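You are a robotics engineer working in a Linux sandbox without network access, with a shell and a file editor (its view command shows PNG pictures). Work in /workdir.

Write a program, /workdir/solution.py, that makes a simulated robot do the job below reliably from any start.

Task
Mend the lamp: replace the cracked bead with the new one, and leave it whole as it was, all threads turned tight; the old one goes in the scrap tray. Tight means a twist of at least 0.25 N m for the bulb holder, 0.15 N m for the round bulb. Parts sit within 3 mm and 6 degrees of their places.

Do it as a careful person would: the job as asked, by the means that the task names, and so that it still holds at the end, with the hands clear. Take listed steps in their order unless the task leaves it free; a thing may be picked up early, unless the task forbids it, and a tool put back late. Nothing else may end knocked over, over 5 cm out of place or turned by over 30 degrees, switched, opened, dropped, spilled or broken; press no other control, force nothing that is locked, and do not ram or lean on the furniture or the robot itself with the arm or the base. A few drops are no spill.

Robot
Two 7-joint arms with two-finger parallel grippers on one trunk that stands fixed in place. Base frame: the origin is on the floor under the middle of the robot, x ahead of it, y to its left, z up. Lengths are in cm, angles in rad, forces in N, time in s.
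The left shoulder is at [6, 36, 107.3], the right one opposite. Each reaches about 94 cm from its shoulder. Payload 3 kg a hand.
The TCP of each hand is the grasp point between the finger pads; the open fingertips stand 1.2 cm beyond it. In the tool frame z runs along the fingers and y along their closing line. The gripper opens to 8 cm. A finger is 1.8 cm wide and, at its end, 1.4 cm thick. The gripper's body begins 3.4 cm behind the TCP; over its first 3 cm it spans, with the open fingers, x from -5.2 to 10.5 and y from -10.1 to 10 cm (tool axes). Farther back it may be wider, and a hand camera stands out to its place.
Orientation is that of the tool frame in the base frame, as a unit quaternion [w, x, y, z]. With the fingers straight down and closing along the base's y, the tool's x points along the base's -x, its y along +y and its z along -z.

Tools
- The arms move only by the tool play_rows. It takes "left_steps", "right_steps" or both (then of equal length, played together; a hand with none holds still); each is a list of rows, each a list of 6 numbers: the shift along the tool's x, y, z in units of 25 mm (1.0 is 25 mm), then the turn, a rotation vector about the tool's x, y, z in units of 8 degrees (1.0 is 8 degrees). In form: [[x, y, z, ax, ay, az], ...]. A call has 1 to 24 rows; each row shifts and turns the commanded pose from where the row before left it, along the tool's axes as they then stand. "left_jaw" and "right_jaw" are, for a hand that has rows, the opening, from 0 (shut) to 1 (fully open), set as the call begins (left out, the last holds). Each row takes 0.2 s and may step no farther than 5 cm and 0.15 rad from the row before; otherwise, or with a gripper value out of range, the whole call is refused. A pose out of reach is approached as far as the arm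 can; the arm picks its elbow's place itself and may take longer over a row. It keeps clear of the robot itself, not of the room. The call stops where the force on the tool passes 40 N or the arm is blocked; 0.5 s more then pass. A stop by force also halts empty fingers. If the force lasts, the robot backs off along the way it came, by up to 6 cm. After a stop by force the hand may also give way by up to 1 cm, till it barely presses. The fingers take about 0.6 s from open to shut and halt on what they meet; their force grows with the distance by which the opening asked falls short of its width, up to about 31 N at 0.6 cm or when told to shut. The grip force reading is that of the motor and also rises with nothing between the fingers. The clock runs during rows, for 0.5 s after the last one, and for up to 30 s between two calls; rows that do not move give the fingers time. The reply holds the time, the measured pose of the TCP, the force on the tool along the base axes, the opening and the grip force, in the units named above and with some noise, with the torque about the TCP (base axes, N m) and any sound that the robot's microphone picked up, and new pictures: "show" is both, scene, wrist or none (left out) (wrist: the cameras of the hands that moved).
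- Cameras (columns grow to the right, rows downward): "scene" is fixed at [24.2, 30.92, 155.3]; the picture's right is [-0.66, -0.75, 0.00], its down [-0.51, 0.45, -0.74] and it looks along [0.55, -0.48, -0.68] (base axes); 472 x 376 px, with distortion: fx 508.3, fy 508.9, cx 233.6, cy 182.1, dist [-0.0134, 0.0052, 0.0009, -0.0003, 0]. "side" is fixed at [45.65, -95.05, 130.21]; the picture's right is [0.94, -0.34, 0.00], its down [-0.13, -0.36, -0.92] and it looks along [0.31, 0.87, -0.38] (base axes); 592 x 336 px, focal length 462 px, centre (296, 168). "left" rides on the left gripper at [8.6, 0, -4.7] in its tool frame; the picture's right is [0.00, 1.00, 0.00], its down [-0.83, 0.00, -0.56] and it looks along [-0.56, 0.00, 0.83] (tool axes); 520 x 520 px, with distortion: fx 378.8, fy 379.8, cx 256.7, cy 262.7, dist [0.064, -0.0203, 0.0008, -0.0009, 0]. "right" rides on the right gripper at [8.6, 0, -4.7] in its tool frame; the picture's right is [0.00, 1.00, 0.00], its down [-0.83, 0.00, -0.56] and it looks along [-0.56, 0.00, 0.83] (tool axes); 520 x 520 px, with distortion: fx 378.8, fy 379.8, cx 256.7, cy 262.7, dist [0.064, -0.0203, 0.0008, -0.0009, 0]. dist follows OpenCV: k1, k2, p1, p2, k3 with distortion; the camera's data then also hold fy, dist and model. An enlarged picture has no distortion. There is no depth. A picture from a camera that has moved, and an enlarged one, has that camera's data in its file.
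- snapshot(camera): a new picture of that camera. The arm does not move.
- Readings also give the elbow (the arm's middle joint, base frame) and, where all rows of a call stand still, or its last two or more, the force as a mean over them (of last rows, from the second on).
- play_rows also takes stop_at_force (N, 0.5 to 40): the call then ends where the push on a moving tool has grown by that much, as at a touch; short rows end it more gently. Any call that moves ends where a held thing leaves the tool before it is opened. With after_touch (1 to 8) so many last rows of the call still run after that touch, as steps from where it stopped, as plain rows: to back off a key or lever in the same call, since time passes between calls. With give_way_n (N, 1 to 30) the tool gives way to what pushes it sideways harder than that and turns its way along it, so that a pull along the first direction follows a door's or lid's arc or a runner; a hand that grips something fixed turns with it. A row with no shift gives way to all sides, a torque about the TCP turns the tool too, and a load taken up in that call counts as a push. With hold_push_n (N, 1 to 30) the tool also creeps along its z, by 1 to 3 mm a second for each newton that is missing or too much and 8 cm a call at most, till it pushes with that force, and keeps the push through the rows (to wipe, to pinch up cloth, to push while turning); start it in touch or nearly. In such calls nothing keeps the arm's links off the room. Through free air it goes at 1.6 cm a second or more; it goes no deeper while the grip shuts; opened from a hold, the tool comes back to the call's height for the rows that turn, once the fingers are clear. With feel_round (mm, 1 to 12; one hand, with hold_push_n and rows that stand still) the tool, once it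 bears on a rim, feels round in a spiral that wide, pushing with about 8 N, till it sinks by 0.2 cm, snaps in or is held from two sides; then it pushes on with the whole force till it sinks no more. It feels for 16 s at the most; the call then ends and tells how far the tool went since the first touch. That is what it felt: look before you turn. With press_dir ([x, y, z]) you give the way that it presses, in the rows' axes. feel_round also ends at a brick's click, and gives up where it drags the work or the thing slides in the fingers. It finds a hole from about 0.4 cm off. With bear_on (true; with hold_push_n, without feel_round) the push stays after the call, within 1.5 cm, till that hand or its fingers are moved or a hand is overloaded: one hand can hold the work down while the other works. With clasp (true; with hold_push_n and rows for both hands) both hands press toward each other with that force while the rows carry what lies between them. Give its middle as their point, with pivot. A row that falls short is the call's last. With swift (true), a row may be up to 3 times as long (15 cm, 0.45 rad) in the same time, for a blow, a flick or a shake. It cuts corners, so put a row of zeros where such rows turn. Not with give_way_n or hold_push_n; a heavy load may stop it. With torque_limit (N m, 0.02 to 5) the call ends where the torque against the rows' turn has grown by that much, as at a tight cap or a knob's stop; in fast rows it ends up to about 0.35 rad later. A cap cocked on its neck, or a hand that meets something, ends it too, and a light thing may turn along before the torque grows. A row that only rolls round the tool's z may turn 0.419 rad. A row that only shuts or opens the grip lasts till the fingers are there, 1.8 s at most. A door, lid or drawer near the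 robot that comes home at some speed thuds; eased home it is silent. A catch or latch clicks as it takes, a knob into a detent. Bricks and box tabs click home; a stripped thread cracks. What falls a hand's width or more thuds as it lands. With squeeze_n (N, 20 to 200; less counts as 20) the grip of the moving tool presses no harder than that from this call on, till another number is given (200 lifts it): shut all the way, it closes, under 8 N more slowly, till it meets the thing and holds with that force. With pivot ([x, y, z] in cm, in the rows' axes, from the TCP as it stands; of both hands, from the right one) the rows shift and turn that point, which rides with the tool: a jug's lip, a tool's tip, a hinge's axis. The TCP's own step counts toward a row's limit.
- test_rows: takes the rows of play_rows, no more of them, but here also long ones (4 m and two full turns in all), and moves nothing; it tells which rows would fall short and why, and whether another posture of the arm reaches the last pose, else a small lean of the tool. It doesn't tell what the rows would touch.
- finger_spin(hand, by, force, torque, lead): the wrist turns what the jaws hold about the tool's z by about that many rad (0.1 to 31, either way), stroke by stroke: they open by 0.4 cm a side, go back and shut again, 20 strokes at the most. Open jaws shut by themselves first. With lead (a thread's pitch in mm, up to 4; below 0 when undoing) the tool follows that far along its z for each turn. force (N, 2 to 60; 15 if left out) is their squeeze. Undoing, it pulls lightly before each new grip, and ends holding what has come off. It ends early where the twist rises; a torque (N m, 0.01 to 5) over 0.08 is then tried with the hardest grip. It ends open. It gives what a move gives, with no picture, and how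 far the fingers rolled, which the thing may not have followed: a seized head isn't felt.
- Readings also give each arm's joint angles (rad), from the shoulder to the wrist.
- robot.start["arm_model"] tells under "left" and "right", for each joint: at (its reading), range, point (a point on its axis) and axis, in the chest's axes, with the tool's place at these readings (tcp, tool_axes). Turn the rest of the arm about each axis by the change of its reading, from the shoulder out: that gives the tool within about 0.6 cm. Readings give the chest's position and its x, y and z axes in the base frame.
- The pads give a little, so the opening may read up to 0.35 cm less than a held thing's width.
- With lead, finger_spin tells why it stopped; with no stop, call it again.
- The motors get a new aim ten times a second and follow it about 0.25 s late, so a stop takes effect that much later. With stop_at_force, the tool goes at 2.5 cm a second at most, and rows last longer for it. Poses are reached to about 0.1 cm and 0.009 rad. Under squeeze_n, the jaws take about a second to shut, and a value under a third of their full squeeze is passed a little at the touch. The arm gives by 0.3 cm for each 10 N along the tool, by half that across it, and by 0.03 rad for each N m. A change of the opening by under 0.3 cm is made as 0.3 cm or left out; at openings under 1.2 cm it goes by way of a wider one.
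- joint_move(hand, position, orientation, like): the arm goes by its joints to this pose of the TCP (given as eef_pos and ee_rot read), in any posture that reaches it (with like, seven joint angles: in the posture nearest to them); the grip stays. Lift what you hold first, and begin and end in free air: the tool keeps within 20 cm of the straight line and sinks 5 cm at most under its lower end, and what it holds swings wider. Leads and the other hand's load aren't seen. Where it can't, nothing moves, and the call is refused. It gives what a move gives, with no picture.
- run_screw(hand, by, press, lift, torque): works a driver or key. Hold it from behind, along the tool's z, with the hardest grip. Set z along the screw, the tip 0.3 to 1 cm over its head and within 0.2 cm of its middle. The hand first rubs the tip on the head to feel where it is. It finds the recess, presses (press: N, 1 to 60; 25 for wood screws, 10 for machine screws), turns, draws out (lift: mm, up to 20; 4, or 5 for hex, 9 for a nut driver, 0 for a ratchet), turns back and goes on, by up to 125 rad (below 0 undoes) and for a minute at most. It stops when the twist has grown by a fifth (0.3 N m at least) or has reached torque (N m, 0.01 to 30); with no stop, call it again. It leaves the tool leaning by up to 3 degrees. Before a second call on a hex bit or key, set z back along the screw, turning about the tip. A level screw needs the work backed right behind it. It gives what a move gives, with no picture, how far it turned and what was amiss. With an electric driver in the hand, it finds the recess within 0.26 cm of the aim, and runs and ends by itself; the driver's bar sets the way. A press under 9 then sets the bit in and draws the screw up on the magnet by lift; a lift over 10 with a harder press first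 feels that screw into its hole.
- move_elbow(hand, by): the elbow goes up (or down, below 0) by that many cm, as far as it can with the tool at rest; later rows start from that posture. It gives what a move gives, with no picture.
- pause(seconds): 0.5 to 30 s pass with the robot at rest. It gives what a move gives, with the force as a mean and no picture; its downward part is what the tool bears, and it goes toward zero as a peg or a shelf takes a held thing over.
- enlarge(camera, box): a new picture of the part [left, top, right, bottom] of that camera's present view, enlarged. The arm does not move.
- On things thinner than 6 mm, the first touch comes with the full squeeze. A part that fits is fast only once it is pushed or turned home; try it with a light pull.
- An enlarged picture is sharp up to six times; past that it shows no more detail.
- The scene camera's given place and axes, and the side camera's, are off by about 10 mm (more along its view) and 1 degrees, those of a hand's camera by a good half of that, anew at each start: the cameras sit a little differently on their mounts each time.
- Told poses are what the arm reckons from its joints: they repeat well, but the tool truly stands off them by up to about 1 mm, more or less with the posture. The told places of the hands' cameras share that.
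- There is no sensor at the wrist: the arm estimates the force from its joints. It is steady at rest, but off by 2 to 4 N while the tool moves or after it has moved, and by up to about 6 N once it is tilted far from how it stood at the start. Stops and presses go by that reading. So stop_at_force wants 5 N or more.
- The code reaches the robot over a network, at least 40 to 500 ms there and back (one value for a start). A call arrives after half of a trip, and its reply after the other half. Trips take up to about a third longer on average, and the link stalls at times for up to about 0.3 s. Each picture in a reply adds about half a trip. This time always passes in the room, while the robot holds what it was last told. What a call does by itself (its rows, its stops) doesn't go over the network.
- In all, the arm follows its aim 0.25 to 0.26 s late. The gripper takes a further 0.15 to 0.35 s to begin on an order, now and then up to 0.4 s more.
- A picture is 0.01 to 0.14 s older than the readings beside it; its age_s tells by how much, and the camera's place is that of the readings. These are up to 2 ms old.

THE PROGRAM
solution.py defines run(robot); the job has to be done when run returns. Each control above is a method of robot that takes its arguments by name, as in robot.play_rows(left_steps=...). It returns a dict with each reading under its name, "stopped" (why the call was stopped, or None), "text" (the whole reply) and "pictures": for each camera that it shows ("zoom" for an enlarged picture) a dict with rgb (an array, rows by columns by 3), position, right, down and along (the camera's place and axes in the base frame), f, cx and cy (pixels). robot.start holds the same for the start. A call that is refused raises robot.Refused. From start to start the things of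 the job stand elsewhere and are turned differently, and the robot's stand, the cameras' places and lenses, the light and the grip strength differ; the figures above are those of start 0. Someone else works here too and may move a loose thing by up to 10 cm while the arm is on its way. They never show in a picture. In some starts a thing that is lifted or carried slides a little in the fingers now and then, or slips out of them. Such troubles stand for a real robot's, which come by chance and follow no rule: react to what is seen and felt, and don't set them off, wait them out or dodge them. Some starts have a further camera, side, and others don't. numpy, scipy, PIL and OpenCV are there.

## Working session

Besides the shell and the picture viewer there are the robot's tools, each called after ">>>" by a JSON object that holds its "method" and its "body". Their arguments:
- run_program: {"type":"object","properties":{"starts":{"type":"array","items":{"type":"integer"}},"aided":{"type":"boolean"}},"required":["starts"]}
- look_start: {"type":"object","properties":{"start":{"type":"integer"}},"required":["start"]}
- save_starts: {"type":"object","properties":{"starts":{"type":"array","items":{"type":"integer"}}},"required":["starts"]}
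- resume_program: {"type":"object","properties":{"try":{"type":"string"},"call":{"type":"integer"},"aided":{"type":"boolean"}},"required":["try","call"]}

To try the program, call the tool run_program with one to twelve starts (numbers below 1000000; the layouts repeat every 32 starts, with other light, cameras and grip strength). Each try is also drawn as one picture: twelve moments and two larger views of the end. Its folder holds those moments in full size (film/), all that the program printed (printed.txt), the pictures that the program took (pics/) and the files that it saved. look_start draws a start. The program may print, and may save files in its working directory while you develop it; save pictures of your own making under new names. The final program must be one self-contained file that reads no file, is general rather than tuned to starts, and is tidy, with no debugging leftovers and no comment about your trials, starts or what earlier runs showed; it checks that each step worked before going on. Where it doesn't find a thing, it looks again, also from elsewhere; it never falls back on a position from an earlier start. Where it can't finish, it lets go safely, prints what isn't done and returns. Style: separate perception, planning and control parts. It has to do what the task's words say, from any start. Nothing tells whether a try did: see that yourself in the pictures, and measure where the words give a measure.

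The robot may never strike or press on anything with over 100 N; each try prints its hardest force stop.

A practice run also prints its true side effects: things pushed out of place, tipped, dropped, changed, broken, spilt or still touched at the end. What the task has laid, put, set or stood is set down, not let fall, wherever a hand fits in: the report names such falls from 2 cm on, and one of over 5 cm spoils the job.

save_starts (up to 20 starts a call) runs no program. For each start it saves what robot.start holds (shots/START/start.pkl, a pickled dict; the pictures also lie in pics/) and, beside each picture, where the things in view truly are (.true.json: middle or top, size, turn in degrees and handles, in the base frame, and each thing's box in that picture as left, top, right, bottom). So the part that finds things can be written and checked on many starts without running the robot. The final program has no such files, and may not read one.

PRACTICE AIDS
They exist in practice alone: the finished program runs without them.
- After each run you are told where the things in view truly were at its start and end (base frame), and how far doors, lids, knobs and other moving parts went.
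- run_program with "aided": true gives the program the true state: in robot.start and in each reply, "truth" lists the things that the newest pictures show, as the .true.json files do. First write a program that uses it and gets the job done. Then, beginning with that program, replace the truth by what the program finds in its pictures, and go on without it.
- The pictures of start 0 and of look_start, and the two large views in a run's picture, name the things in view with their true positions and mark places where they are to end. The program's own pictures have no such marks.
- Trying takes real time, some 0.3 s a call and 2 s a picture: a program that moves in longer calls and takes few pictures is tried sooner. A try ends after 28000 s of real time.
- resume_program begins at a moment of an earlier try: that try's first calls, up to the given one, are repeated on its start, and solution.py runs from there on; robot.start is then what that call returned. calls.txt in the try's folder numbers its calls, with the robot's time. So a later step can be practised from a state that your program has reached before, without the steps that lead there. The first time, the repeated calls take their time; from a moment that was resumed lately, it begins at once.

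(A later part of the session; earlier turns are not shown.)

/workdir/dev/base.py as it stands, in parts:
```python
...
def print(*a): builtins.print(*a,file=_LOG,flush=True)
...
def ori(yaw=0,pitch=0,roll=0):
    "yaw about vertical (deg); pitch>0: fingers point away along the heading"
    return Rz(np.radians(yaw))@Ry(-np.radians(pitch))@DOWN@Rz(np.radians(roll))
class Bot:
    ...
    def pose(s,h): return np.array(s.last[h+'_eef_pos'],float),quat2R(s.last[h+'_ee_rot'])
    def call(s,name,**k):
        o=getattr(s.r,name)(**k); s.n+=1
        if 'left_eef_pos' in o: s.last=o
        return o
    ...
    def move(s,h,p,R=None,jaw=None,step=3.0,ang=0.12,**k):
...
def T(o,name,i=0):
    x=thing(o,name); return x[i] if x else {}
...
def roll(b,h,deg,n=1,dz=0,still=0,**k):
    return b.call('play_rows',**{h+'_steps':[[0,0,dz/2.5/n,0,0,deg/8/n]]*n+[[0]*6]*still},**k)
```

>>> {"method": "run_program", "body": {"starts": [0,3], "aided": true}}

```text
start 0: the program ran to its end; ended at 90 s after 46 calls; force stops 0; side effects: none; picture: runs/010_start0/film.png
truly, at the start (base frame, cm): marble lamp foot middle [70.8, -19.7, 80.5], turned -109.0 degrees; orange bead middle [70.6, -19.6, 77.9], turned -109.0 degrees; brass ring middle [70.6, -19.6, 80.1], turned -109.0 degrees; new bead middle [71.9, 0.8, 75.7], turned 101.0 degrees; brass ring middle [70.6, -19.6, 84.5], turned -109.0 degrees; black collar middle [70.6, -19.6, 85.6], turned -109.0 degrees; green enamel shade middle [70.6, -19.6, 89.1], turned -109.0 degrees; bulb holder middle [70.6, -19.6, 87.9], turned -109.0 degrees; round bulb middle [70.6, -19.6, 91.5], turned -109.0 degrees; cracked bead middle [70.6, -19.6, 82.3], turned -109.0 degrees; scrap top [86.3, -7.6, 74.4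], turned -60.0 degrees
truly, at the end (base frame, cm): marble lamp foot middle [72.0, -18.5, 80.5], turned -130.0 degrees; orange bead middle [71.8, -18.4, 77.9], turned -130.0 degrees; brass ring middle [71.8, -18.4, 80.1], turned -131.0 degrees; new bead middle [71.9, 0.8, 75.7], turned 101.0 degrees; brass ring middle [71.8, -18.4, 84.5], turned -131.0 degrees; black collar middle [71.8, -18.4, 85.6], turned -131.0 degrees; green enamel shade middle [71.8, -18.4, 89.1], turned -167.0 degrees; bulb holder middle [71.8, -18.4, 87.9], turned -167.0 degrees; round bulb middle [71.8, -18.4, 91.5], turned -167.0 degrees; cracked bead middle [71.8, -18.4, 82.3], turned -131.0 degrees; scrap top [86.3, -7.6, 74.4], turned -60.0 degrees; bulb stand middle [85.0, -28.0, 75.0], turned -90.0 degrees; scrap tray middle [86.3, -7.6, 75.1], turned -60.0 degrees; silver valve middle [85.2, -49.7, 79.1], turned -90.0 degrees; lamp leaflet middle [106.5, -21.8, 87.3], turned -89.0 degrees; orange valve middle [92.4, -46.4, 79.1], turned -90.0 degrees

start 3: the program ran to its end; ended at 82 s after 46 calls; force stops 0; side effects: none; picture: runs/010_start3/film.png
truly, at the start (base frame, cm): marble lamp foot middle [76.7, -24.4, 80.5], turned -94.0 degrees; orange bead middle [76.5, -24.4, 77.9], turned -94.0 degrees; brass ring middle [76.5, -24.4, 80.1], turned -94.0 degrees; new bead middle [68.8, -11.5, 75.7], turned 173.0 degrees; brass ring middle [76.5, -24.4, 84.5], turned -94.0 degrees; black collar middle [76.5, -24.4, 85.6], turned -94.0 degrees; green enamel shade middle [76.5, -24.4, 89.1], turned -94.0 degrees; bulb holder middle [76.5, -24.4, 87.9], turned -94.0 degrees; round bulb middle [76.5, -24.4, 91.5], turned -94.0 degrees; cracked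 bead middle [76.5, -24.4, 82.3], turned -94.0 degrees; scrap top [86.2, -6.7, 74.4], turned -73.0 degrees; drying tea towel middle [73.9, 34.8, 118.6], its own corners [[74.4, 23.9, 106.8], [74.6, 45.9, 108.5], [73.3, 44.8, 107.4], [73.7, 22.9, 109.3]], 6% lying open; drying tea towel middle [82.0, 34.1, 95.2], its own corners [[83.3, 21.8, 85.4], [83.2, 44.2, 85.2], [81.4, 45.7, 84.1], [81.3, 23.3, 83.9]], 5% lying open
truly, at the end (base frame, cm): marble lamp foot middle [77.7, -23.4, 80.5], turned -108.0 degrees; orange bead middle [77.5, -23.4, 77.9], turned -108.0 degrees; brass ring middle [77.5, -23.4, 80.1], turned -108.0 degrees; new bead middle [68.8, -11.5, 75.7], turned 173.0 degrees; brass ring middle [77.5, -23.4, 84.5], turned -108.0 degrees; black collar middle [77.5, -23.4, 85.6], turned -108.0 degrees; green enamel shade middle [77.5, -23.3, 89.1], turned -146.0 degrees; bulb holder middle [77.5, -23.4, 87.9], turned -146.0 degrees; round bulb middle [77.5, -23.4, 91.5], turned -146.0 degrees; cracked bead middle [77.5, -23.4, 82.3], turned -108.0 degrees; scrap top [86.2, -6.7, 74.4], turned -73.0 degrees; bulb stand middle [90.0, -33.0, 75.0], turned -90.0 degrees; scrap tray middle [86.2, -6.7, 75.1], turned -73.0 degrees; lamp leaflet middle [110.3, -21.9, 87.3], turned -86.0 degrees; orange valve middle [97.4, -51.4, 79.1], turned -90.0 degrees; silver valve middle [90.2, -61.3, 79.1], turned -90.0 degrees
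```

```bash
cd /workdir; for d in $(ls -d runs/* | tail -2); do tail -n +4 $d/log.txt | cut -c1-300 | grep -v -e '^\[' ; done
```

```text
grip 10.3 99.65 [70.58, -19.62, 92.79] [0.01, 0.03, 0.05] [-0.3, 0.2, -0.8] foot -109.0 holder-rel 0.0 bulb-rel 0.0 []
lim 0.15 12.9 96.49 [70.6, -19.62, 92.79] [0.05, 0.06, -0.04] [-0.5, -0.4, 1.4] foot -109.0 holder-rel -4.0 bulb-rel 0.0 ['stopped in row 9 (right hand): the torque grew by the amount asked; the commanded pose is now the measured one']
   pause 14.2 96.65 [70.6, -19.62, 92.79] [0.04, 0.05, 0.01] [0.7, -0.6, -0.8] foot -109.0 holder-rel -4.0 bulb-rel 0.0 []
   open 15.6 96.89 [70.59, -19.62, 92.67] [0.04, -0.09, 0.06] [0.4, -0.1, -0.3] foot -109.0 holder-rel -3.0 bulb-rel 0.0 []
   shut 18.9 96.97 [70.57, -19.6, 92.87] [0.13, -0.14, 0.03] [-0.4, -0.5, -0.5] foot -109.0 holder-rel -3.0 bulb-rel 0.0 []
lim 0.25 21.5 94.3 [70.59, -19.6, 92.87] [0.02, -0.08, -0.11] [-1.8, -1.0, 1.9] foot -109.0 holder-rel -6.0 bulb-rel 0.0 ['stopped in row 9 (right hand): the torque grew by the amount asked; the commanded pose is now the measured one']
   pause 22.8 94.46 [70.58, -19.6, 92.87] [0.04, -0.07, -0.07] [-1.4, -1.2, 1.9] foot -109.0 holder-rel -6.0 bulb-rel 0.0 []
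   open 24.2 94.78 [70.58, -19.61, 92.85] [0.07, -0.01, 0.09] [-0.1, -0.4, -0.8] foot -109.0 holder-rel -6.0 bulb-rel 0.0 []
   shut 27.3 94.78 [70.61, -19.6, 92.68] [0.06, -0.28, 0.1] [-1.1, -0.6, -1.0] foot -109.0 holder-rel -6.0 bulb-rel 0.0 []
lim 0.3 32.4 78.55 [70.72, -19.36, 92.7] [-0.1, -0.16, -0.12] [-1.2, 1.0, 2.4] foot -112.0 holder-rel -19.0 bulb-rel 0.0 ['stopped in row 16 (right hand): the torque grew by the amount asked; the commanded pose is now the measured one']
   pause 33.7 78.56 [70.72, -19.36, 92.7] [-0.13, -0.13, -0.08] [-0.6, 1.0, 2.5] foot -112.0 holder-rel -19.0 bulb-rel 0.0 []
   open 35.3 78.55 [70.73, -19.38, 92.6] [-0.06, -0.06, -0.02] [-0.1, 0.9, 0.8] foot -112.0 holder-rel -19.0 bulb-rel 0.0 []
   shut 38.5 78.72 [70.64, -19.66, 92.83] [-0.12, -0.04, 0.16] [-0.1, 1.0, -0.4] foot -112.0 holder-rel -19.0 bulb-rel 0.0 []
lim 0.35 40.9 77.25 [70.69, -19.66, 92.81] [-0.03, -0.11, 0.0] [-4.0, 0.3, 3.7] foot -111.0 holder-rel -22.0 bulb-rel 0.0 ['stopped in row 9 (right hand): the torque grew by the amount asked; the commanded pose is now the measured one']
   pause 42.2 77.18 [70.68, -19.66, 92.81] [-0.05, -0.13, 0.01] [-3.4, 1.0, 2.7] foot -111.0 holder-rel -22.0 bulb-rel 0.0 []
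   open 44.1 77.18 [70.68, -19.67, 92.81] [-0.06, -0.1, 0.01] [0.1, 0.7, 0.1] foot -111.0 holder-rel -22.0 bulb-rel 0.0 []
   shut 47.2 77.34 [70.71, -19.57, 92.75] [-0.1, -0.02, 0.08] [0.6, 1.1, 0.4] foot -111.0 holder-rel -22.0 bulb-rel 0.0 []
lim 0.4 49.9 74.32 [70.75, -19.5, 92.73] [-0.04, -0.09, 0.04] [-2.8, -0.5, 2.8] foot -112.0 holder-rel -24.0 bulb-rel 0.0 ['stopped in row 9 (right hand): the torque grew by the amount asked; the commanded pose is now the measured one']
   pause 51.1 74.32 [70.75, -19.5, 92.73] [-0.07, -0.03, 0.09] [-2.2, -1.4, 2.7] foot -112.0 holder-rel -24.0 bulb-rel 0.0 []
   open 53.2 74.32 [70.74, -19.5, 92.73] [-0.02, -0.05, 0.1] [0.6, 0.2, 0.0] foot -112.0 holder-rel -24.0 bulb-rel 0.0 []
   shut 56.1 74.41 [70.69, -19.58, 92.74] [-0.07, 0.0, 0.13] [0.9, 0.5, -0.2] foot -112.0 holder-rel -24.0 bulb-rel 0.0 []
lim 0.5 59.1 69.8 [70.72, -19.43, 92.68] [0.09, -0.1, -0.09] [-3.4, -0.6, 3.7] foot -114.0 holder-rel -26.0 bulb-rel 0.0 ['stopped in row 10 (right hand): the torque grew by the amount asked; the commanded pose is now the measured one']
   pause 60.4 69.65 [70.73, -19.43, 92.68] [0.12, 0.03, -0.08] [-4.1, -1.6, 3.3] foot -114.0 holder-rel -26.0 bulb-rel 0.0 []
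   open 62.2 69.65 [70.71, -19.43, 92.67] [0.11, -0.03, 0.02] [0.9, 0.0, -0.7] foot -114.0 holder-rel -26.0 bulb-rel 0.0 []
   shut 65.3 70.22 [70.67, -19.52, 92.76] [-0.01, -0.09, 0.09] [0.7, 0.1, -1.2] foot -114.0 holder-rel -26.0 bulb-rel 0.0 []
lim 0.6 70.0 57.83 [70.99, -19.05, 92.74] [-0.18, -0.03, 0.12] [-2.2, 2.0, 3.0] foot -120.0 holder-rel -32.0 bulb-rel 0.0 ['stopped in row 14 (right hand): the torque grew by the amount asked; the commanded pose is now the measured one']
   pause 71.3 57.83 [70.99, -19.05, 92.74] [-0.19, -0.03, 0.12] [-1.9, 1.7, 2.8] foot -120.0 holder-rel -32.0 bulb-rel 0.0 []
   open 73.1 57.83 [70.98, -19.04, 92.73] [-0.16, 0.02, 0.13] [1.5, 0.8, 0.0] foot -120.0 holder-rel -32.0 bulb-rel 0.0 []
   shut 76.2 57.83 [70.6, -19.6, 92.7] [-0.1, 0.04, 0.06] [0.3, 1.2, -0.1] foot -120.0 holder-rel -32.0 bulb-rel 0.0 []
lim 0.8 81.6 37.36 [70.98, -19.04, 92.48] [0.01, -0.03, 0.14] [-4.4, 0.5, 4.2] foot -131.0 holder-rel -37.0 bulb-rel 0.0 ['stopped in row 18 (right hand): the torque grew by the amount asked; the commanded pose is now the measured one']
   pause 82.9 37.36 [70.98, -19.04, 92.48] [0.01, -0.07, 0.15] [-3.8, 0.8, 3.0] foot -131.0 holder-rel -37.0 bulb-rel 0.0 []
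   open 84.8 37.39 [70.97, -19.05, 92.47] [-0.01, -0.06, 0.13] [0.1, 0.3, 0.4] foot -131.0 holder-rel -37.0 bulb-rel 0.0 []
   shut 87.9 37.25 [70.66, -19.53, 92.73] [-0.4, -0.26, 0.08] [-2.1, 3.4, -1.0] foot -130.0 holder-rel -37.0 bulb-rel 0.0 []
grip 10.5 99.82 [76.55, -24.36, 92.77] [-0.01, -0.03, -0.17] [4.2, 1.9, -1.8] foot -93.0 holder-rel -1.0 bulb-rel 0.0 []
lim 0.15 11.6 99.82 [76.57, -24.36, 92.77] [-0.03, 0.13, -0.02] [1.0, 0.9, -0.3] foot -93.0 holder-rel -1.0 bulb-rel 0.0 ['stopped in row 3 (right hand): the torque grew by the amount asked; the commanded pose is now the measured one']
   pause 12.7 99.82 [76.57, -24.36, 92.77] [-0.04, 0.15, -0.03] [0.9, 0.7, -0.7] foot -93.0 holder-rel -1.0 bulb-rel 0.0 []
   open 14.2 99.82 [76.57, -24.36, 92.77] [-0.04, 0.13, -0.05] [0.5, 0.5, -0.8] foot -93.0 holder-rel -1.0 bulb-rel 0.0 []
   shut 17.1 99.66 [76.58, -24.41, 92.78] [0.05, -0.11, -0.07] [0.6, -0.2, -0.7] foot -93.0 holder-rel -1.0 bulb-rel 0.0 []
lim 0.25 20.3 88.87 [76.58, -24.41, 92.77] [0.04, 0.06, -0.25] [0.6, 0.9, 0.2] foot -93.0 holder-rel -11.0 bulb-rel 0.0 ['stopped in row 13 (right hand): the torque grew by the amount asked; the commanded pose is now the measured one']
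   pause 21.5 89.03 [76.58, -24.41, 92.77] [0.05, 0.08, -0.21] [0.7, 0.7, -0.5] foot -93.0 holder-rel -11.0 bulb-rel 0.0 []
   open 22.9 89.03 [76.58, -24.41, 92.77] [0.04, 0.08, -0.16] [0.3, 0.8, -0.6] foot -93.0 holder-rel -11.0 bulb-rel 0.0 []
   shut 25.9 89.03 [76.58, -24.41, 92.77] [0.06, 0.07, -0.16] [0.5, 0.9, -0.7] foot -93.0 holder-rel -11.0 bulb-rel 0.0 []
lim 0.3 28.7 85.54 [76.64, -24.36, 92.74] [-0.11, 0.14, -0.11] [-4.0, -1.2, 3.3] foot -94.0 holder-rel -14.0 bulb-rel 0.0 ['stopped in row 9 (right hand): the torque grew by the amount asked; the commanded pose is now the measured one']
   pause 29.8 85.54 [76.6, -24.36, 92.73] [-0.25, 0.18, -0.22] [-1.7, 0.0, 2.3] foot -94.0 holder-rel -14.0 bulb-rel 0.0 []
   open 31.1 85.54 [76.69, -24.32, 92.64] [-0.02, 0.1, -0.13] [0.1, -0.8, 0.4] foot -94.0 holder-rel -14.0 bulb-rel 0.0 []
   shut 33.9 85.54 [76.57, -24.42, 92.85] [0.06, 0.06, -0.28] [4.2, 1.3, 0.8] foot -94.0 holder-rel -14.0 bulb-rel 0.0 []
lim 0.35 36.2 84.09 [76.66, -24.46, 92.82] [0.19, 0.2, -0.15] [0.1, -3.1, 2.5] foot -93.0 holder-rel -16.0 bulb-rel 0.0 ['stopped in row 9 (right hand): the torque grew by the amount asked; the commanded pose is now the measured one']
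   pause 37.4 84.09 [76.66, -24.46, 92.82] [0.18, 0.15, -0.11] [1.3, -3.0, 2.1] foot -93.0 holder-rel -16.0 bulb-rel 0.0 []
   open 38.8 84.49 [76.62, -24.42, 92.75] [0.03, 0.11, -0.1] [0.0, -0.2, -1.0] foot -93.0 holder-rel -16.0 bulb-rel 0.0 []
   shut 41.7 84.49 [76.62, -24.4, 92.89] [-0.09, -0.11, -0.19] [3.3, 1.1, -1.3] foot -93.0 holder-rel -16.0 bulb-rel 0.0 []
lim 0.4 44.8 78.81 [76.72, -24.41, 92.84] [-0.03, 0.17, -0.1] [-3.0, -2.1, 3.4] foot -92.0 holder-rel -22.0 bulb-rel 0.0 ['stopped in row 11 (right hand): the torque grew by the amount asked; the commanded pose is now the measured one']
   pause 46.0 78.89 [76.71, -24.41, 92.83] [-0.03, 0.17, -0.09] [-0.4, -0.8, 3.3] foot -92.0 holder-rel -22.0 bulb-rel 0.0 []
   open 47.4 78.81 [76.73, -24.4, 92.73] [-0.09, 0.05, -0.06] [-0.7, -0.4, 0.1] foot -92.0 holder-rel -22.0 bulb-rel 0.0 []
   shut 50.3 78.81 [76.61, -24.43, 92.9] [-0.13, 0.1, -0.01] [3.3, -0.3, 0.2] foot -92.0 holder-rel -23.0 bulb-rel 1.0 []
lim 0.5 55.4 63.28 [76.84, -24.18, 92.78] [-0.1, 0.09, -0.06] [-3.3, -0.3, 3.4] foot -95.0 holder-rel -34.0 bulb-rel 0.0 ['stopped in row 15 (right hand): the torque grew by the amount asked; the commanded pose is now the measured one']
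   pause 56.6 63.28 [76.83, -24.18, 92.77] [-0.1, 0.05, -0.11] [-3.5, -0.2, 3.4] foot -95.0 holder-rel -34.0 bulb-rel 0.0 []
   open 58.3 63.28 [76.82, -24.18, 92.77] [-0.02, 0.0, -0.16] [-0.2, 0.9, 0.5] foot -95.0 holder-rel -34.0 bulb-rel 0.0 []
   shut 61.1 63.28 [76.62, -24.46, 92.76] [0.02, 0.21, -0.06] [4.3, -1.5, 0.4] foot -95.0 holder-rel -34.0 bulb-rel 0.0 []
lim 0.6 65.5 50.78 [76.87, -24.08, 92.58] [0.21, 0.06, -0.08] [-1.0, 0.4, 0.4] foot -100.0 holder-rel -38.0 bulb-rel 0.0 ['stopped in row 14 (right hand): the torque grew by the amount asked; the commanded pose is now the measured one']
   pause 66.7 50.78 [76.86, -24.08, 92.58] [0.15, 0.07, 0.0] [0.4, -0.2, 1.0] foot -100.0 holder-rel -38.0 bulb-rel 0.0 []
   open 67.9 50.78 [76.88, -24.05, 92.47] [-0.13, 0.02, 0.13] [0.1, 0.8, -0.3] foot -100.0 holder-rel -38.0 bulb-rel 0.0 []
   shut 70.7 50.68 [76.56, -24.44, 92.82] [0.03, 0.1, -0.34] [0.1, -0.4, 0.8] foot -100.0 holder-rel -38.0 bulb-rel 0.0 []
lim 0.8 75.0 41.98 [76.95, -23.9, 92.78] [0.05, -0.04, -0.23] [-2.5, 0.5, 2.1] foot -108.0 holder-rel -39.0 bulb-rel 1.0 ['stopped in row 13 (right hand): the torque grew by the amount asked; the commanded pose is now the measured one']
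   pause 76.2 41.99 [76.95, -23.9, 92.78] [0.02, -0.03, -0.23] [-2.0, 0.1, 2.1] foot -108.0 holder-rel -38.0 bulb-rel 0.0 []
   open 77.7 41.98 [76.96, -23.91, 92.68] [0.07, 0.03, -0.06] [0.1, 0.4, -0.9] foot -108.0 holder-rel -38.0 bulb-rel 0.0 []
   shut 80.5 41.99 [76.5, -24.31, 92.82] [0.19, -0.03, -0.29] [-3.0, 0.6, 0.7] foot -108.0 holder-rel -38.0 bulb-rel 0.0 []
```

```bash
cd /workdir; cat >> dev/base.py <<'E'
def rel(o):
    f,h,r=[T(o,n) for n in('marble lamp foot','bulb holder','round bulb')]
    return f"foot {f['yaw']} holder-rel {(h['yaw']-f['yaw']+180)%360-180} z{h['foot_top_z'][0]} bulb-rel {(r['yaw']-h['yaw']+180)%360-180} z{r['foot_top_z'][0]}"
def extra(o): return [l for l in o['text'].split('\n') if not l.startswith(('left','right','chest','time'))]
E
cat > dev/e9.py <<'E'
def run(robot):
    b=Bot(robot)
    L=np.array([70.6,-19.6])
    o=b.call('snapshot',camera='scene')
    def st(tag,o):
        R=b.pose('right')[1]
        print(tag,o['time'],o['right_joint angles'][6],o['right_eef_pos'],o['right_moment'][2],o['right_wrist_force'],rel(o),extra(o))
    def down():
        o=b.call('play_rows',right_steps=[[0,0,0.1/2.5,0,0,0]]*8,stop_at_force=5); st('down',o)
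    def back():
        b.call('play_rows',right_steps=[[0]*6],right_jaw=0.7)
        a=np.degrees(-3.3-b.last['right_joint angles'][6])
        roll(b,'right',a,n=int(abs(a)/22)+1,still=1)
        p,R=b.pose('right'); yaw=np.degrees(np.arctan2(-R[1,0],-R[0,0]))
        c=T(b.last,'round bulb'); b.move('right',[*c['centre'][:2],c['foot_top_z'][1]-2.2],ori(yaw))
        b.call('play_rows',right_steps=[[0]*6],right_jaw=0)
    down()
    for k in range(11):
        for i in range(4):
            o=roll(b,'right',72,n=4,dz=0.3*72/360 if k<5 else 0.02,still=1); st(f'{k} {i}',o)
            if abs(T(o,'marble lamp foot')['yaw']+109)>25: return
        back()
E
cat dev/base.py dev/e9.py > solution.py
```

```text
(no output)
```

>>> {"method": "resume_program", "body": {"try": "006_start0", "call": 8, "aided": true}}

```text
start 0: the program ran to its end; ended at 371 s after 70 calls; force stops 0; side effects: bl bulb is still touched; picture: runs/011_start0/film.png
truly, at the start (base frame, cm): marble lamp foot middle [70.8, -19.7, 80.5], turned -109.0 degrees; orange bead middle [70.6, -19.6, 77.9], turned -109.0 degrees; brass ring middle [70.6, -19.6, 80.1], turned -109.0 degrees; new bead middle [71.9, 0.8, 75.7], turned 101.0 degrees; brass ring middle [70.6, -19.6, 84.5], turned -109.0 degrees; black collar middle [70.6, -19.6, 85.6], turned -109.0 degrees; green enamel shade middle [70.6, -19.6, 89.1], turned -109.0 degrees; bulb holder middle [70.6, -19.6, 87.9], turned -109.0 degrees; round bulb middle [70.6, -19.6, 91.5], turned -109.0 degrees; cracked bead middle [70.6, -19.6, 82.3], turned -109.0 degrees; scrap top [86.3, -7.6, 74.4], turned -60.0 degrees
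truly, at the end (base frame, cm): marble lamp foot middle [70.6, -19.7, 80.5], turned -142.0 degrees; orange bead middle [70.5, -19.6, 77.9], turned -142.0 degrees; brass ring middle [70.5, -19.6, 80.1], turned -142.0 degrees; new bead middle [71.9, 0.8, 75.7], turned 101.0 degrees; brass ring middle [70.5, -19.6, 84.5], turned -142.0 degrees; black collar middle [70.5, -19.6, 85.6], turned -142.0 degrees; green enamel shade middle [70.5, -19.6, 89.1], turned -124.0 degrees; bulb holder middle [70.5, -19.6, 87.9], turned -126.0 degrees; round bulb middle [70.5, -19.6, 91.5], turned 51.0 degrees; cracked bead middle [70.5, -19.6, 82.3], turned -142.0 degrees; scrap top [86.3, -7.6, 74.4], turned -60.0 degrees; bulb stand middle [85.0, -28.0, 75.0], turned -90.0 degrees; scrap tray middle [86.3, -7.6, 75.1], turned -60.0 degrees; silver valve middle [85.2, -49.7, 79.1], turned -90.0 degrees; lamp leaflet middle [106.5, -21.8, 87.3], turned -89.0 degrees; orange valve middle [92.4, -46.4, 79.1], turned -90.0 degrees
```

```bash
cd /workdir; for d in $(ls -d runs/* | tail -1); do cat $d/log.txt | cut -c1-200 | grep -v -e '^\[' ; done
```

```text
down 242.5 -3.506 [70.54, -19.6, 94.17] 0.06 [0.1, -0.6, -0.3] foot -109.0 holder-rel 52.0 z86.6 bulb-rel 179.0 z89.3 ["stopped in row 7 (right hand): the force on the tool changed by as much as was a
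0 0 244.3 -2.342 [70.52, -19.59, 94.12] 0.15 [-0.1, -0.2, 0.4] foot -109.0 holder-rel 49.0 z86.6 bulb-rel 110.0 z89.3 []
0 1 246.1 -1.168 [70.51, -19.59, 94.05] 0.07 [0.9, 0.7, -2.1] foot -109.0 holder-rel 46.0 z86.6 bulb-rel 41.0 z89.2 []
0 2 247.9 0.012 [70.53, -19.6, 94.0] 0.06 [0.1, -0.3, -2.1] foot -109.0 holder-rel 43.0 z86.6 bulb-rel -28.0 z89.2 []
0 3 249.7 1.197 [70.55, -19.63, 93.99] -0.02 [-1.2, -0.2, -2.4] foot -109.0 holder-rel 36.0 z86.6 bulb-rel -93.0 z89.1 []
1 0 259.2 -1.847 [70.52, -19.62, 93.72] -0.02 [0.1, 0.8, -0.3] foot -109.0 holder-rel 34.0 z86.6 bulb-rel -163.0 z89.1 []
1 1 260.9 -0.67 [70.52, -19.61, 93.66] 0.09 [0.0, 1.6, 0.2] foot -109.0 holder-rel 31.0 z86.6 bulb-rel 128.0 z89.0 []
1 2 262.7 0.51 [70.52, -19.62, 93.61] 0.12 [0.0, 0.4, 0.4] foot -109.0 holder-rel 28.0 z86.6 bulb-rel 59.0 z89.0 []
1 3 264.5 1.689 [70.54, -19.63, 93.56] -0.07 [-0.5, 0.5, 1.7] foot -109.0 holder-rel 24.0 z86.6 bulb-rel -9.0 z88.9 []
2 0 274.3 -1.806 [70.51, -19.58, 93.59] 0.04 [0.2, 0.6, 0.5] foot -109.0 holder-rel 21.0 z86.6 bulb-rel -78.0 z88.8 []
2 1 276.1 -0.632 [70.54, -19.6, 93.53] -0.06 [0.0, 1.2, 1.0] foot -109.0 holder-rel 18.0 z86.6 bulb-rel -147.0 z88.8 []
2 2 277.9 0.553 [70.53, -19.62, 93.48] 0.02 [1.9, -1.8, 0.8] foot -109.0 holder-rel 15.0 z86.6 bulb-rel 144.0 z88.7 []
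2 3 279.7 1.726 [70.51, -19.66, 93.43] 0.06 [2.7, -0.7, 0.9] foot -109.0 holder-rel 11.0 z86.6 bulb-rel 76.0 z88.7 []
3 0 289.4 -1.815 [70.54, -19.61, 93.32] 0.0 [-0.5, 0.6, 0.5] foot -109.0 holder-rel 8.0 z86.6 bulb-rel 7.0 z88.6 []
3 1 291.2 -0.632 [70.53, -19.64, 93.27] 0.04 [2.7, -0.7, -0.6] foot -109.0 holder-rel 4.0 z86.6 bulb-rel -61.0 z88.6 []
3 2 293.0 0.545 [70.49, -19.61, 93.22] -0.08 [0.1, 0.0, -0.1] foot -109.0 holder-rel 0.0 z86.6 bulb-rel -128.0 z88.5 []
3 3 294.8 1.721 [70.5, -19.62, 93.18] 0.07 [-0.8, 0.9, 0.9] foot -109.0 holder-rel -45.0 z86.6 bulb-rel -156.0 z88.5 []
4 0 304.3 -1.81 [70.53, -19.62, 93.19] 0.06 [0.4, 0.7, 0.4] foot -109.0 holder-rel -117.0 z86.5 bulb-rel -155.0 z88.5 []
4 1 306.1 -0.632 [70.52, -19.62, 93.17] -0.03 [0.4, 1.1, 0.3] foot -109.0 holder-rel 171.0 z86.5 bulb-rel -156.0 z88.4 []
4 2 307.9 0.546 [70.51, -19.61, 93.15] 0.03 [0.3, -0.3, 2.5] foot -109.0 holder-rel 99.0 z86.5 bulb-rel -155.0 z88.4 []
4 3 309.7 1.724 [70.53, -19.62, 93.15] 0.12 [-0.3, 0.9, 2.2] foot -109.0 holder-rel 27.0 z86.5 bulb-rel -155.0 z88.4 []
5 0 319.6 -1.796 [70.49, -19.55, 93.11] 0.11 [1.9, 1.8, 0.0] foot -109.0 holder-rel -45.0 z86.5 bulb-rel -156.0 z88.4 []
5 1 321.4 -0.621 [70.54, -19.58, 93.09] 0.07 [2.1, 3.0, 0.8] foot -109.0 holder-rel -117.0 z86.4 bulb-rel -156.0 z88.4 []
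5 2 323.2 0.557 [70.54, -19.67, 93.07] 0.05 [2.6, -2.2, 1.9] foot -109.0 holder-rel 171.0 z86.4 bulb-rel -155.0 z88.3 []
5 3 325.0 1.733 [70.49, -19.73, 93.04] 0.16 [0.5, -1.5, 2.5] foot -109.0 holder-rel 99.0 z86.4 bulb-rel -155.0 z88.3 []
6 0 334.7 -1.81 [70.49, -19.67, 92.97] 0.07 [-1.0, 1.8, 0.5] foot -109.0 holder-rel 27.0 z86.4 bulb-rel -156.0 z88.3 []
6 1 336.5 -0.634 [70.5, -19.66, 92.95] 0.04 [-2.9, -0.6, -0.5] foot -109.0 holder-rel -45.0 z86.4 bulb-rel -156.0 z88.3 []
6 2 338.3 0.546 [70.49, -19.61, 92.94] -0.08 [-0.7, -0.9, -0.4] foot -110.0 holder-rel -116.0 z86.3 bulb-rel -155.0 z88.3 []
6 3 340.1 1.723 [70.51, -19.6, 92.92] 0.08 [0.0, 1.3, 2.4] foot -110.0 holder-rel 172.0 z86.3 bulb-rel -156.0 z88.2 []
7 0 350.0 -1.798 [70.48, -19.56, 92.93] -0.01 [0.9, -0.4, 2.3] foot -110.0 holder-rel 100.0 z86.3 bulb-rel -155.0 z88.2 []
7 1 351.8 -0.625 [70.54, -19.54, 92.92] -0.01 [0.4, -0.1, 2.8] foot -110.0 holder-rel 28.0 z86.3 bulb-rel -156.0 z88.2 []
7 2 353.7 0.55 [70.58, -19.62, 92.9] 0.06 [2.6, -0.6, 3.4] foot -110.0 holder-rel -44.0 z86.3 bulb-rel -155.0 z88.2 []
7 3 355.5 1.728 [70.51, -19.65, 92.86] 0.11 [0.1, -1.3, 1.8] foot -110.0 holder-rel -115.0 z86.2 bulb-rel -156.0 z88.2 []
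8 0 365.2 -1.81 [70.5, -19.59, 92.81] -0.1 [-0.1, 0.2, 0.6] foot -110.0 holder-rel 172.0 z86.2 bulb-rel -155.0 z88.1 []
8 1 367.0 -0.63 [70.52, -19.6, 92.79] 0.14 [-0.6, 1.1, 1.1] foot -110.0 holder-rel 100.0 z86.2 bulb-rel -155.0 z88.1 []
8 2 368.8 0.545 [70.5, -19.63, 92.77] 0.13 [0.3, -1.2, 0.5] foot -111.0 holder-rel 41.0 z86.2 bulb-rel -167.0 z88.1 []
8 3 370.6 1.716 [70.46, -19.63, 92.73] 0.14 [-0.3, -1.8, 3.3] foot -142.0 holder-rel 16.0 z86.2 bulb-rel 177.0 z88.1 []
```

```bash
cd /workdir; cat > dev/e10.py <<'E'
def run(robot):
    b=Bot(robot)
    o=b.call('snapshot',camera='scene')
    def st(tag,o):
        print(tag,o['time'],o['right_joint angles'][6],o['right_eef_pos'],o['right_moment'][2],o['right_wrist_force'],rel(o),extra(o))
    b.call('play_rows',right_steps=[[0]*6],right_jaw=0)
    for i in range(16):
        o=roll(b,'right',15,n=1,dz=0.3*15/360,still=1); st(f'{i}',o)
    for i in range(10):
        o=roll(b,'right',-15,n=1,dz=-0.03,still=1); st(f'undo {i}',o)
E
cat dev/base.py dev/e10.py > solution.py
```

```text
(no output)
```

>>> {"method": "resume_program", "body": {"try": "006_start0", "call": 6, "aided": true}}

```text
start 0: the program ran to its end; ended at 178 s after 28 calls; force stops 0; side effects: bl bulb is still touched; picture: runs/012_start0/film.png
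truly, at the start (base frame, cm): marble lamp foot middle [70.8, -19.7, 80.5], turned -109.0 degrees; orange bead middle [70.6, -19.6, 77.9], turned -109.0 degrees; brass ring middle [70.6, -19.6, 80.1], turned -109.0 degrees; new bead middle [71.9, 0.8, 75.7], turned 101.0 degrees; brass ring middle [70.6, -19.6, 84.5], turned -109.0 degrees; black collar middle [70.6, -19.6, 85.6], turned -109.0 degrees; green enamel shade middle [70.6, -19.6, 89.1], turned -109.0 degrees; bulb holder middle [70.6, -19.6, 87.9], turned -109.0 degrees; round bulb middle [70.6, -19.6, 91.5], turned -109.0 degrees; cracked bead middle [70.6, -19.6, 82.3], turned -109.0 degrees; scrap top [86.3, -7.6, 74.4], turned -60.0 degrees
truly, at the end (base frame, cm): marble lamp foot middle [70.6, -19.7, 80.5], turned -103.0 degrees; orange bead middle [70.4, -19.6, 77.9], turned -103.0 degrees; brass ring middle [70.4, -19.6, 80.1], turned -103.0 degrees; new bead middle [71.9, 0.8, 75.7], turned 101.0 degrees; brass ring middle [70.4, -19.6, 84.5], turned -103.0 degrees; black collar middle [70.4, -19.6, 85.6], turned -103.0 degrees; green enamel shade middle [70.5, -19.6, 89.9], turned -5.0 degrees; bulb holder middle [70.5, -19.6, 88.7], turned 4.0 degrees; round bulb middle [70.5, -19.6, 92.3], turned 31.0 degrees; cracked bead middle [70.4, -19.6, 82.3], turned -103.0 degrees; scrap top [86.3, -7.6, 74.4], turned -60.0 degrees; bulb stand middle [85.0, -28.0, 75.0], turned -90.0 degrees; scrap tray middle [86.3, -7.6, 75.1], turned -60.0 degrees; silver valve middle [85.2, -49.7, 79.1], turned -90.0 degrees; lamp leaflet middle [106.5, -21.8, 87.3], turned -89.0 degrees; orange valve middle [92.4, -46.4, 79.1], turned -90.0 degrees
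```

```bash
cd /workdir; for d in $(ls -d runs/* | tail -1); do cat $d/log.txt | cut -c1-200 | grep -v -e '^\[' ; done
```

```text
0 145.9 -3.255 [70.53, -19.63, 93.53] 0.07 [0.9, -0.2, -0.4] foot -109.0 holder-rel 52.0 z86.6 bulb-rel 163.0 z88.6 []
1 147.1 -3.014 [70.54, -19.62, 93.51] 0.17 [0.9, 0.8, 0.7] foot -109.0 holder-rel 51.0 z86.6 bulb-rel 149.0 z88.6 []
2 148.3 -2.775 [70.54, -19.61, 93.5] 0.23 [-0.5, 0.1, 0.3] foot -109.0 holder-rel 51.0 z86.6 bulb-rel 134.0 z88.6 []
3 149.5 -2.527 [70.55, -19.6, 93.47] 0.12 [0.3, -1.4, 0.4] foot -109.0 holder-rel 51.0 z86.6 bulb-rel 119.0 z88.6 []
4 150.8 -2.285 [70.55, -19.59, 93.46] -0.04 [-0.7, -0.6, -0.6] foot -109.0 holder-rel 51.0 z86.6 bulb-rel 104.0 z88.6 []
5 151.9 -2.04 [70.56, -19.59, 93.45] 0.03 [-1.1, -1.1, 0.4] foot -109.0 holder-rel 50.0 z86.6 bulb-rel 90.0 z88.6 []
6 153.2 -1.791 [70.56, -19.59, 93.44] 0.14 [1.4, -1.7, 0.3] foot -109.0 holder-rel 50.0 z86.6 bulb-rel 75.0 z88.5 []
7 154.4 -1.546 [70.55, -19.59, 93.43] 0.02 [1.8, -0.6, -0.5] foot -109.0 holder-rel 50.0 z86.6 bulb-rel 60.0 z88.5 []
8 155.6 -1.3 [70.57, -19.6, 93.42] -0.03 [1.8, 1.2, -1.2] foot -109.0 holder-rel 50.0 z86.6 bulb-rel 45.0 z88.5 []
9 156.8 -1.056 [70.56, -19.59, 93.4] -0.01 [2.4, -1.5, 0.5] foot -109.0 holder-rel 49.0 z86.6 bulb-rel 31.0 z88.5 []
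10 158.0 -0.808 [70.56, -19.6, 93.4] 0.08 [3.0, -1.8, -0.1] foot -109.0 holder-rel 38.0 z86.6 bulb-rel 27.0 z88.5 []
11 159.2 -0.564 [70.56, -19.61, 93.4] 0.04 [2.5, -0.7, -0.2] foot -109.0 holder-rel 23.0 z86.6 bulb-rel 27.0 z88.5 []
12 160.4 -0.319 [70.56, -19.61, 93.39] -0.01 [3.7, -1.2, 0.0] foot -109.0 holder-rel 8.0 z86.6 bulb-rel 27.0 z88.5 []
13 161.6 -0.073 [70.54, -19.6, 93.39] 0.07 [3.3, -2.4, 0.3] foot -109.0 holder-rel -7.0 z86.6 bulb-rel 27.0 z88.5 []
14 162.8 0.169 [70.55, -19.6, 93.38] 0.12 [3.2, -0.6, 1.2] foot -109.0 holder-rel -22.0 z86.6 bulb-rel 27.0 z88.5 []
15 163.9 0.419 [70.55, -19.61, 93.38] 0.07 [2.3, -1.8, 0.8] foot -109.0 holder-rel -37.0 z86.6 bulb-rel 27.0 z88.5 []
undo 0 165.2 0.175 [70.55, -19.6, 93.38] 0.0 [2.5, -1.7, 0.4] foot -109.0 holder-rel -22.0 z86.6 bulb-rel 27.0 z88.5 []
undo 1 166.4 -0.075 [70.56, -19.61, 93.39] -0.06 [0.7, -0.8, 0.3] foot -109.0 holder-rel -7.0 z86.6 bulb-rel 27.0 z88.5 []
undo 2 168.4 -0.319 [70.54, -19.6, 93.4] 0.11 [3.1, -0.3, 0.3] foot -109.0 holder-rel 8.0 z86.6 bulb-rel 27.0 z88.5 []
undo 3 169.6 -0.562 [70.43, -19.52, 93.42] 0.11 [-0.6, 1.5, 0.0] foot -106.0 holder-rel 20.0 z86.6 bulb-rel 27.0 z88.5 []
undo 4 170.8 -0.81 [70.5, -19.59, 93.43] 0.09 [-0.6, -0.7, -0.4] foot -104.0 holder-rel 33.0 z86.6 bulb-rel 27.0 z88.5 []
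undo 5 172.0 -1.052 [70.51, -19.6, 93.43] 0.04 [-1.3, -1.3, -0.9] foot -103.0 holder-rel 47.0 z86.6 bulb-rel 27.0 z88.5 []
undo 6 173.2 -1.307 [70.52, -19.59, 93.66] 0.06 [-0.8, 0.4, -1.5] foot -103.0 holder-rel 62.0 z86.8 bulb-rel 27.0 z88.7 []
undo 7 174.4 -1.552 [70.48, -19.54, 93.64] 0.06 [-0.5, 0.3, -1.5] foot -103.0 holder-rel 77.0 z86.8 bulb-rel 27.0 z88.7 []
undo 8 175.6 -1.791 [70.47, -19.56, 93.69] 0.02 [0.2, -0.3, -1.9] foot -103.0 holder-rel 92.0 z86.8 bulb-rel 27.0 z88.7 []
undo 9 177.6 -2.035 [70.48, -19.57, 93.81] -0.07 [-0.7, 1.6, 2.1] foot -103.0 holder-rel 107.0 z86.9 bulb-rel 27.0 z88.8 []
```

```bash
cd /workdir; cat > dev/kin_test.py <<'E'
import pickle,json,glob,numpy as np
from scipy.spatial.transform import Rotation as Rot
np.set_printoptions(precision=2,suppress=True,linewidth=200)
for s in (0,5):
    st=pickle.load(open(f'shots/{s}/start.pkl','rb'))
    for h in('left','right'):
        m=st['arm_model'][h]; P=np.array(m['point']);A=np.array(m['axis'])
        print(s,h,'upper',np.linalg.norm(P[3]-P[0]),'fore',np.linalg.norm(P[4]-P[3]),'w->7',np.linalg.norm(P[6]-P[5]),'7->tcp',np.linalg.norm(P[6]-m['tcp']),'w->tcp',np.linalg.norm(P[5]-m['tcp']))
        R=np.array(m['tool_axes']); print('   wrist in tool',R@(P[5]-m['tcp']), m['at'])
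def things(s):
    th={}
    for f in glob.glob(f'shots/{s}/pics/*.true.json'):
        for t in json.load(open(f))['things']: th[t['name']]=np.array(t.get('centre',t.get('top')))
    return th
for s in range(32):
    t=things(s)
    d=lambda n,y:np.hypot(t[n][0]-6,t[n][1]-y)
    print(s,'lamp R %.0f L %.0f | bead R %.0f L %.0f | tray R %.0f L %.0f | bead-lamp %.1f bead-tray %.1f tray-lamp %.1f'%(d('round bulb',-36),d('round bulb',36),d('new bead',-36),d('new bead',36),d('scrap',-36),d('scrap',36),*[np.linalg.norm((t[a]-t[b])[:2]) for a,b in(('new bead','round bulb'),('new bead','scrap'),('scrap','round bulb'))]))
E
python3 dev/kin_test.py
```

```text
0 left upper 32.66436896681153 fore 39.277261869942 w->7 13.854172656640309 7->tcp 10.000009999994997 w->tcp 22.491996354258998
   wrist in tool [  5.99   6.44 -20.7 ] [0.69586, -0.41486, 0.15499, 2.23385, 0.06458, 1.31964, 0.821]
0 right upper 32.663334183760234 fore 39.278738523532034 w->7 13.858448686631558 7->tcp 9.999999999999998 w->tcp 22.49570181167949
   wrist in tool [  8.79   0.54 -20.7 ] [-0.037, -0.44907, -0.03124, 2.215, -0.01396, 1.37532, -0.06196]
5 left upper 32.663150491035005 fore 39.27853485047526 w->7 13.856034786330467 7->tcp 10.000044999898751 w->tcp 22.493096718771294
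   wrist in tool [  7.51   4.58 -20.7 ] [0.42394, -0.22166, 0.12689, 2.07205, 0.03107, 1.29154, 0.54821]
5 right upper 32.657927062200386 fore 39.281724758467526 w->7 13.854454157418107 7->tcp 10.000004999998751 w->tcp 22.492696592449732
   wrist in tool [  8.76  -0.86 -20.7 ] [0.04294, -0.57264, 0.08412, 2.45952, 0.04835, 1.25245, 0.09861]
0 lamp R 67 L 85 | bead R 75 L 75 | tray R 85 L 91 | bead-lamp 20.4 bead-tray 16.7 tray-lamp 19.8
1 lamp R 74 L 70 | bead R 76 L 58 | tray R 91 L 80 | bead-lamp 15.3 bead-tray 22.2 tray-lamp 16.8
2 lamp R 78 L 84 | bead R 67 L 60 | tray R 81 L 74 | bead-lamp 24.1 bead-tray 16.3 tray-lamp 15.4
3 lamp R 71 L 93 | bead R 67 L 79 | tray R 85 L 91 | bead-lamp 15.0 bead-tray 18.0 tray-lamp 20.2
4 lamp R 60 L 80 | bead R 78 L 99 | tray R 79 L 91 | bead-lamp 21.1 bead-tray 11.5 tray-lamp 18.1
5 lamp R 78 L 88 | bead R 66 L 74 | tray R 83 L 81 | bead-lamp 15.1 bead-tray 18.1 tray-lamp 14.3
6 lamp R 70 L 87 | bead R 71 L 78 | tray R 86 L 91 | bead-lamp 12.6 bead-tray 16.0 tray-lamp 18.2
7 lamp R 68 L 79 | bead R 80 L 90 | tray R 89 L 89 | bead-lamp 13.2 bead-tray 12.1 tray-lamp 20.9
8 lamp R 70 L 82 | bead R 86 L 74 | tray R 87 L 90 | bead-lamp 26.8 bead-tray 20.1 tray-lamp 17.8
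9 lamp R 62 L 91 | bead R 69 L 86 | tray R 80 L 92 | bead-lamp 12.9 bead-tray 11.2 tray-lamp 21.9
10 lamp R 70 L 83 | bead R 75 L 70 | tray R 90 L 87 | bead-lamp 18.0 bead-tray 17.9 tray-lamp 21.8
11 lamp R 61 L 77 | bead R 82 L 79 | tray R 79 L 86 | bead-lamp 24.0 bead-tray 12.4 tray-lamp 17.7
12 lamp R 76 L 82 | bead R 75 L 64 | tray R 84 L 78 | bead-lamp 21.3 bead-tray 14.0 tray-lamp 13.6
13 lamp R 67 L 84 | bead R 73 L 77 | tray R 82 L 93 | bead-lamp 12.5 bead-tray 15.1 tray-lamp 14.1
14 lamp R 63 L 77 | bead R 78 L 98 | tray R 78 L 90 | bead-lamp 21.5 bead-tray 10.5 tray-lamp 16.2
15 lamp R 68 L 80 | bead R 86 L 88 | tray R 75 L 71 | bead-lamp 19.0 bead-tray 17.8 tray-lamp 16.2
16 lamp R 78 L 82 | bead R 83 L 75 | tray R 93 L 85 | bead-lamp 14.8 bead-tray 11.1 tray-lamp 17.5
17 lamp R 65 L 81 | bead R 72 L 72 | tray R 82 L 88 | bead-lamp 15.5 bead-tray 16.4 tray-lamp 16.5
18 lamp R 66 L 86 | bead R 73 L 77 | tray R 86 L 96 | bead-lamp 16.6 bead-tray 19.2 tray-lamp 19.9
19 lamp R 75 L 82 | bead R 72 L 59 | tray R 83 L 76 | bead-lamp 25.5 bead-tray 17.3 tray-lamp 15.6
20 lamp R 70 L 71 | bead R 91 L 78 | tray R 86 L 84 | bead-lamp 21.3 bead-tray 13.0 tray-lamp 16.5
21 lamp R 67 L 88 | bead R 72 L 72 | tray R 85 L 92 | bead-lamp 23.2 bead-tray 20.3 tray-lamp 21.4
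22 lamp R 73 L 77 | bead R 76 L 66 | tray R 90 L 89 | bead-lamp 15.2 bead-tray 23.2 tray-lamp 16.9
23 lamp R 69 L 89 | bead R 64 L 71 | tray R 79 L 85 | bead-lamp 19.2 bead-tray 16.9 tray-lamp 17.2
24 lamp R 66 L 76 | bead R 90 L 86 | tray R 78 L 69 | bead-lamp 24.1 bead-tray 17.3 tray-lamp 19.5
25 lamp R 70 L 65 | bead R 88 L 78 | tray R 87 L 89 | bead-lamp 18.8 bead-tray 15.5 tray-lamp 24.4
26 lamp R 70 L 73 | bead R 81 L 67 | tray R 90 L 82 | bead-lamp 17.8 bead-tray 14.8 tray-lamp 20.3
27 lamp R 74 L 72 | bead R 96 L 87 | tray R 88 L 87 | bead-lamp 22.1 bead-tray 11.2 tray-lamp 16.3
28 lamp R 63 L 80 | bead R 76 L 78 | tray R 78 L 90 | bead-lamp 16.2 bead-tray 12.6 tray-lamp 15.2
29 lamp R 66 L 83 | bead R 67 L 70 | tray R 78 L 83 | bead-lamp 16.3 bead-tray 13.6 tray-lamp 15.8
30 lamp R 69 L 77 | bead R 72 L 67 | tray R 84 L 86 | bead-lamp 13.5 bead-tray 19.4 tray-lamp 15.5
31 lamp R 73 L 72 | bead R 87 L 90 | tray R 98 L 87 | bead-lamp 18.6 bead-tray 17.5 tray-lamp 24.7
```

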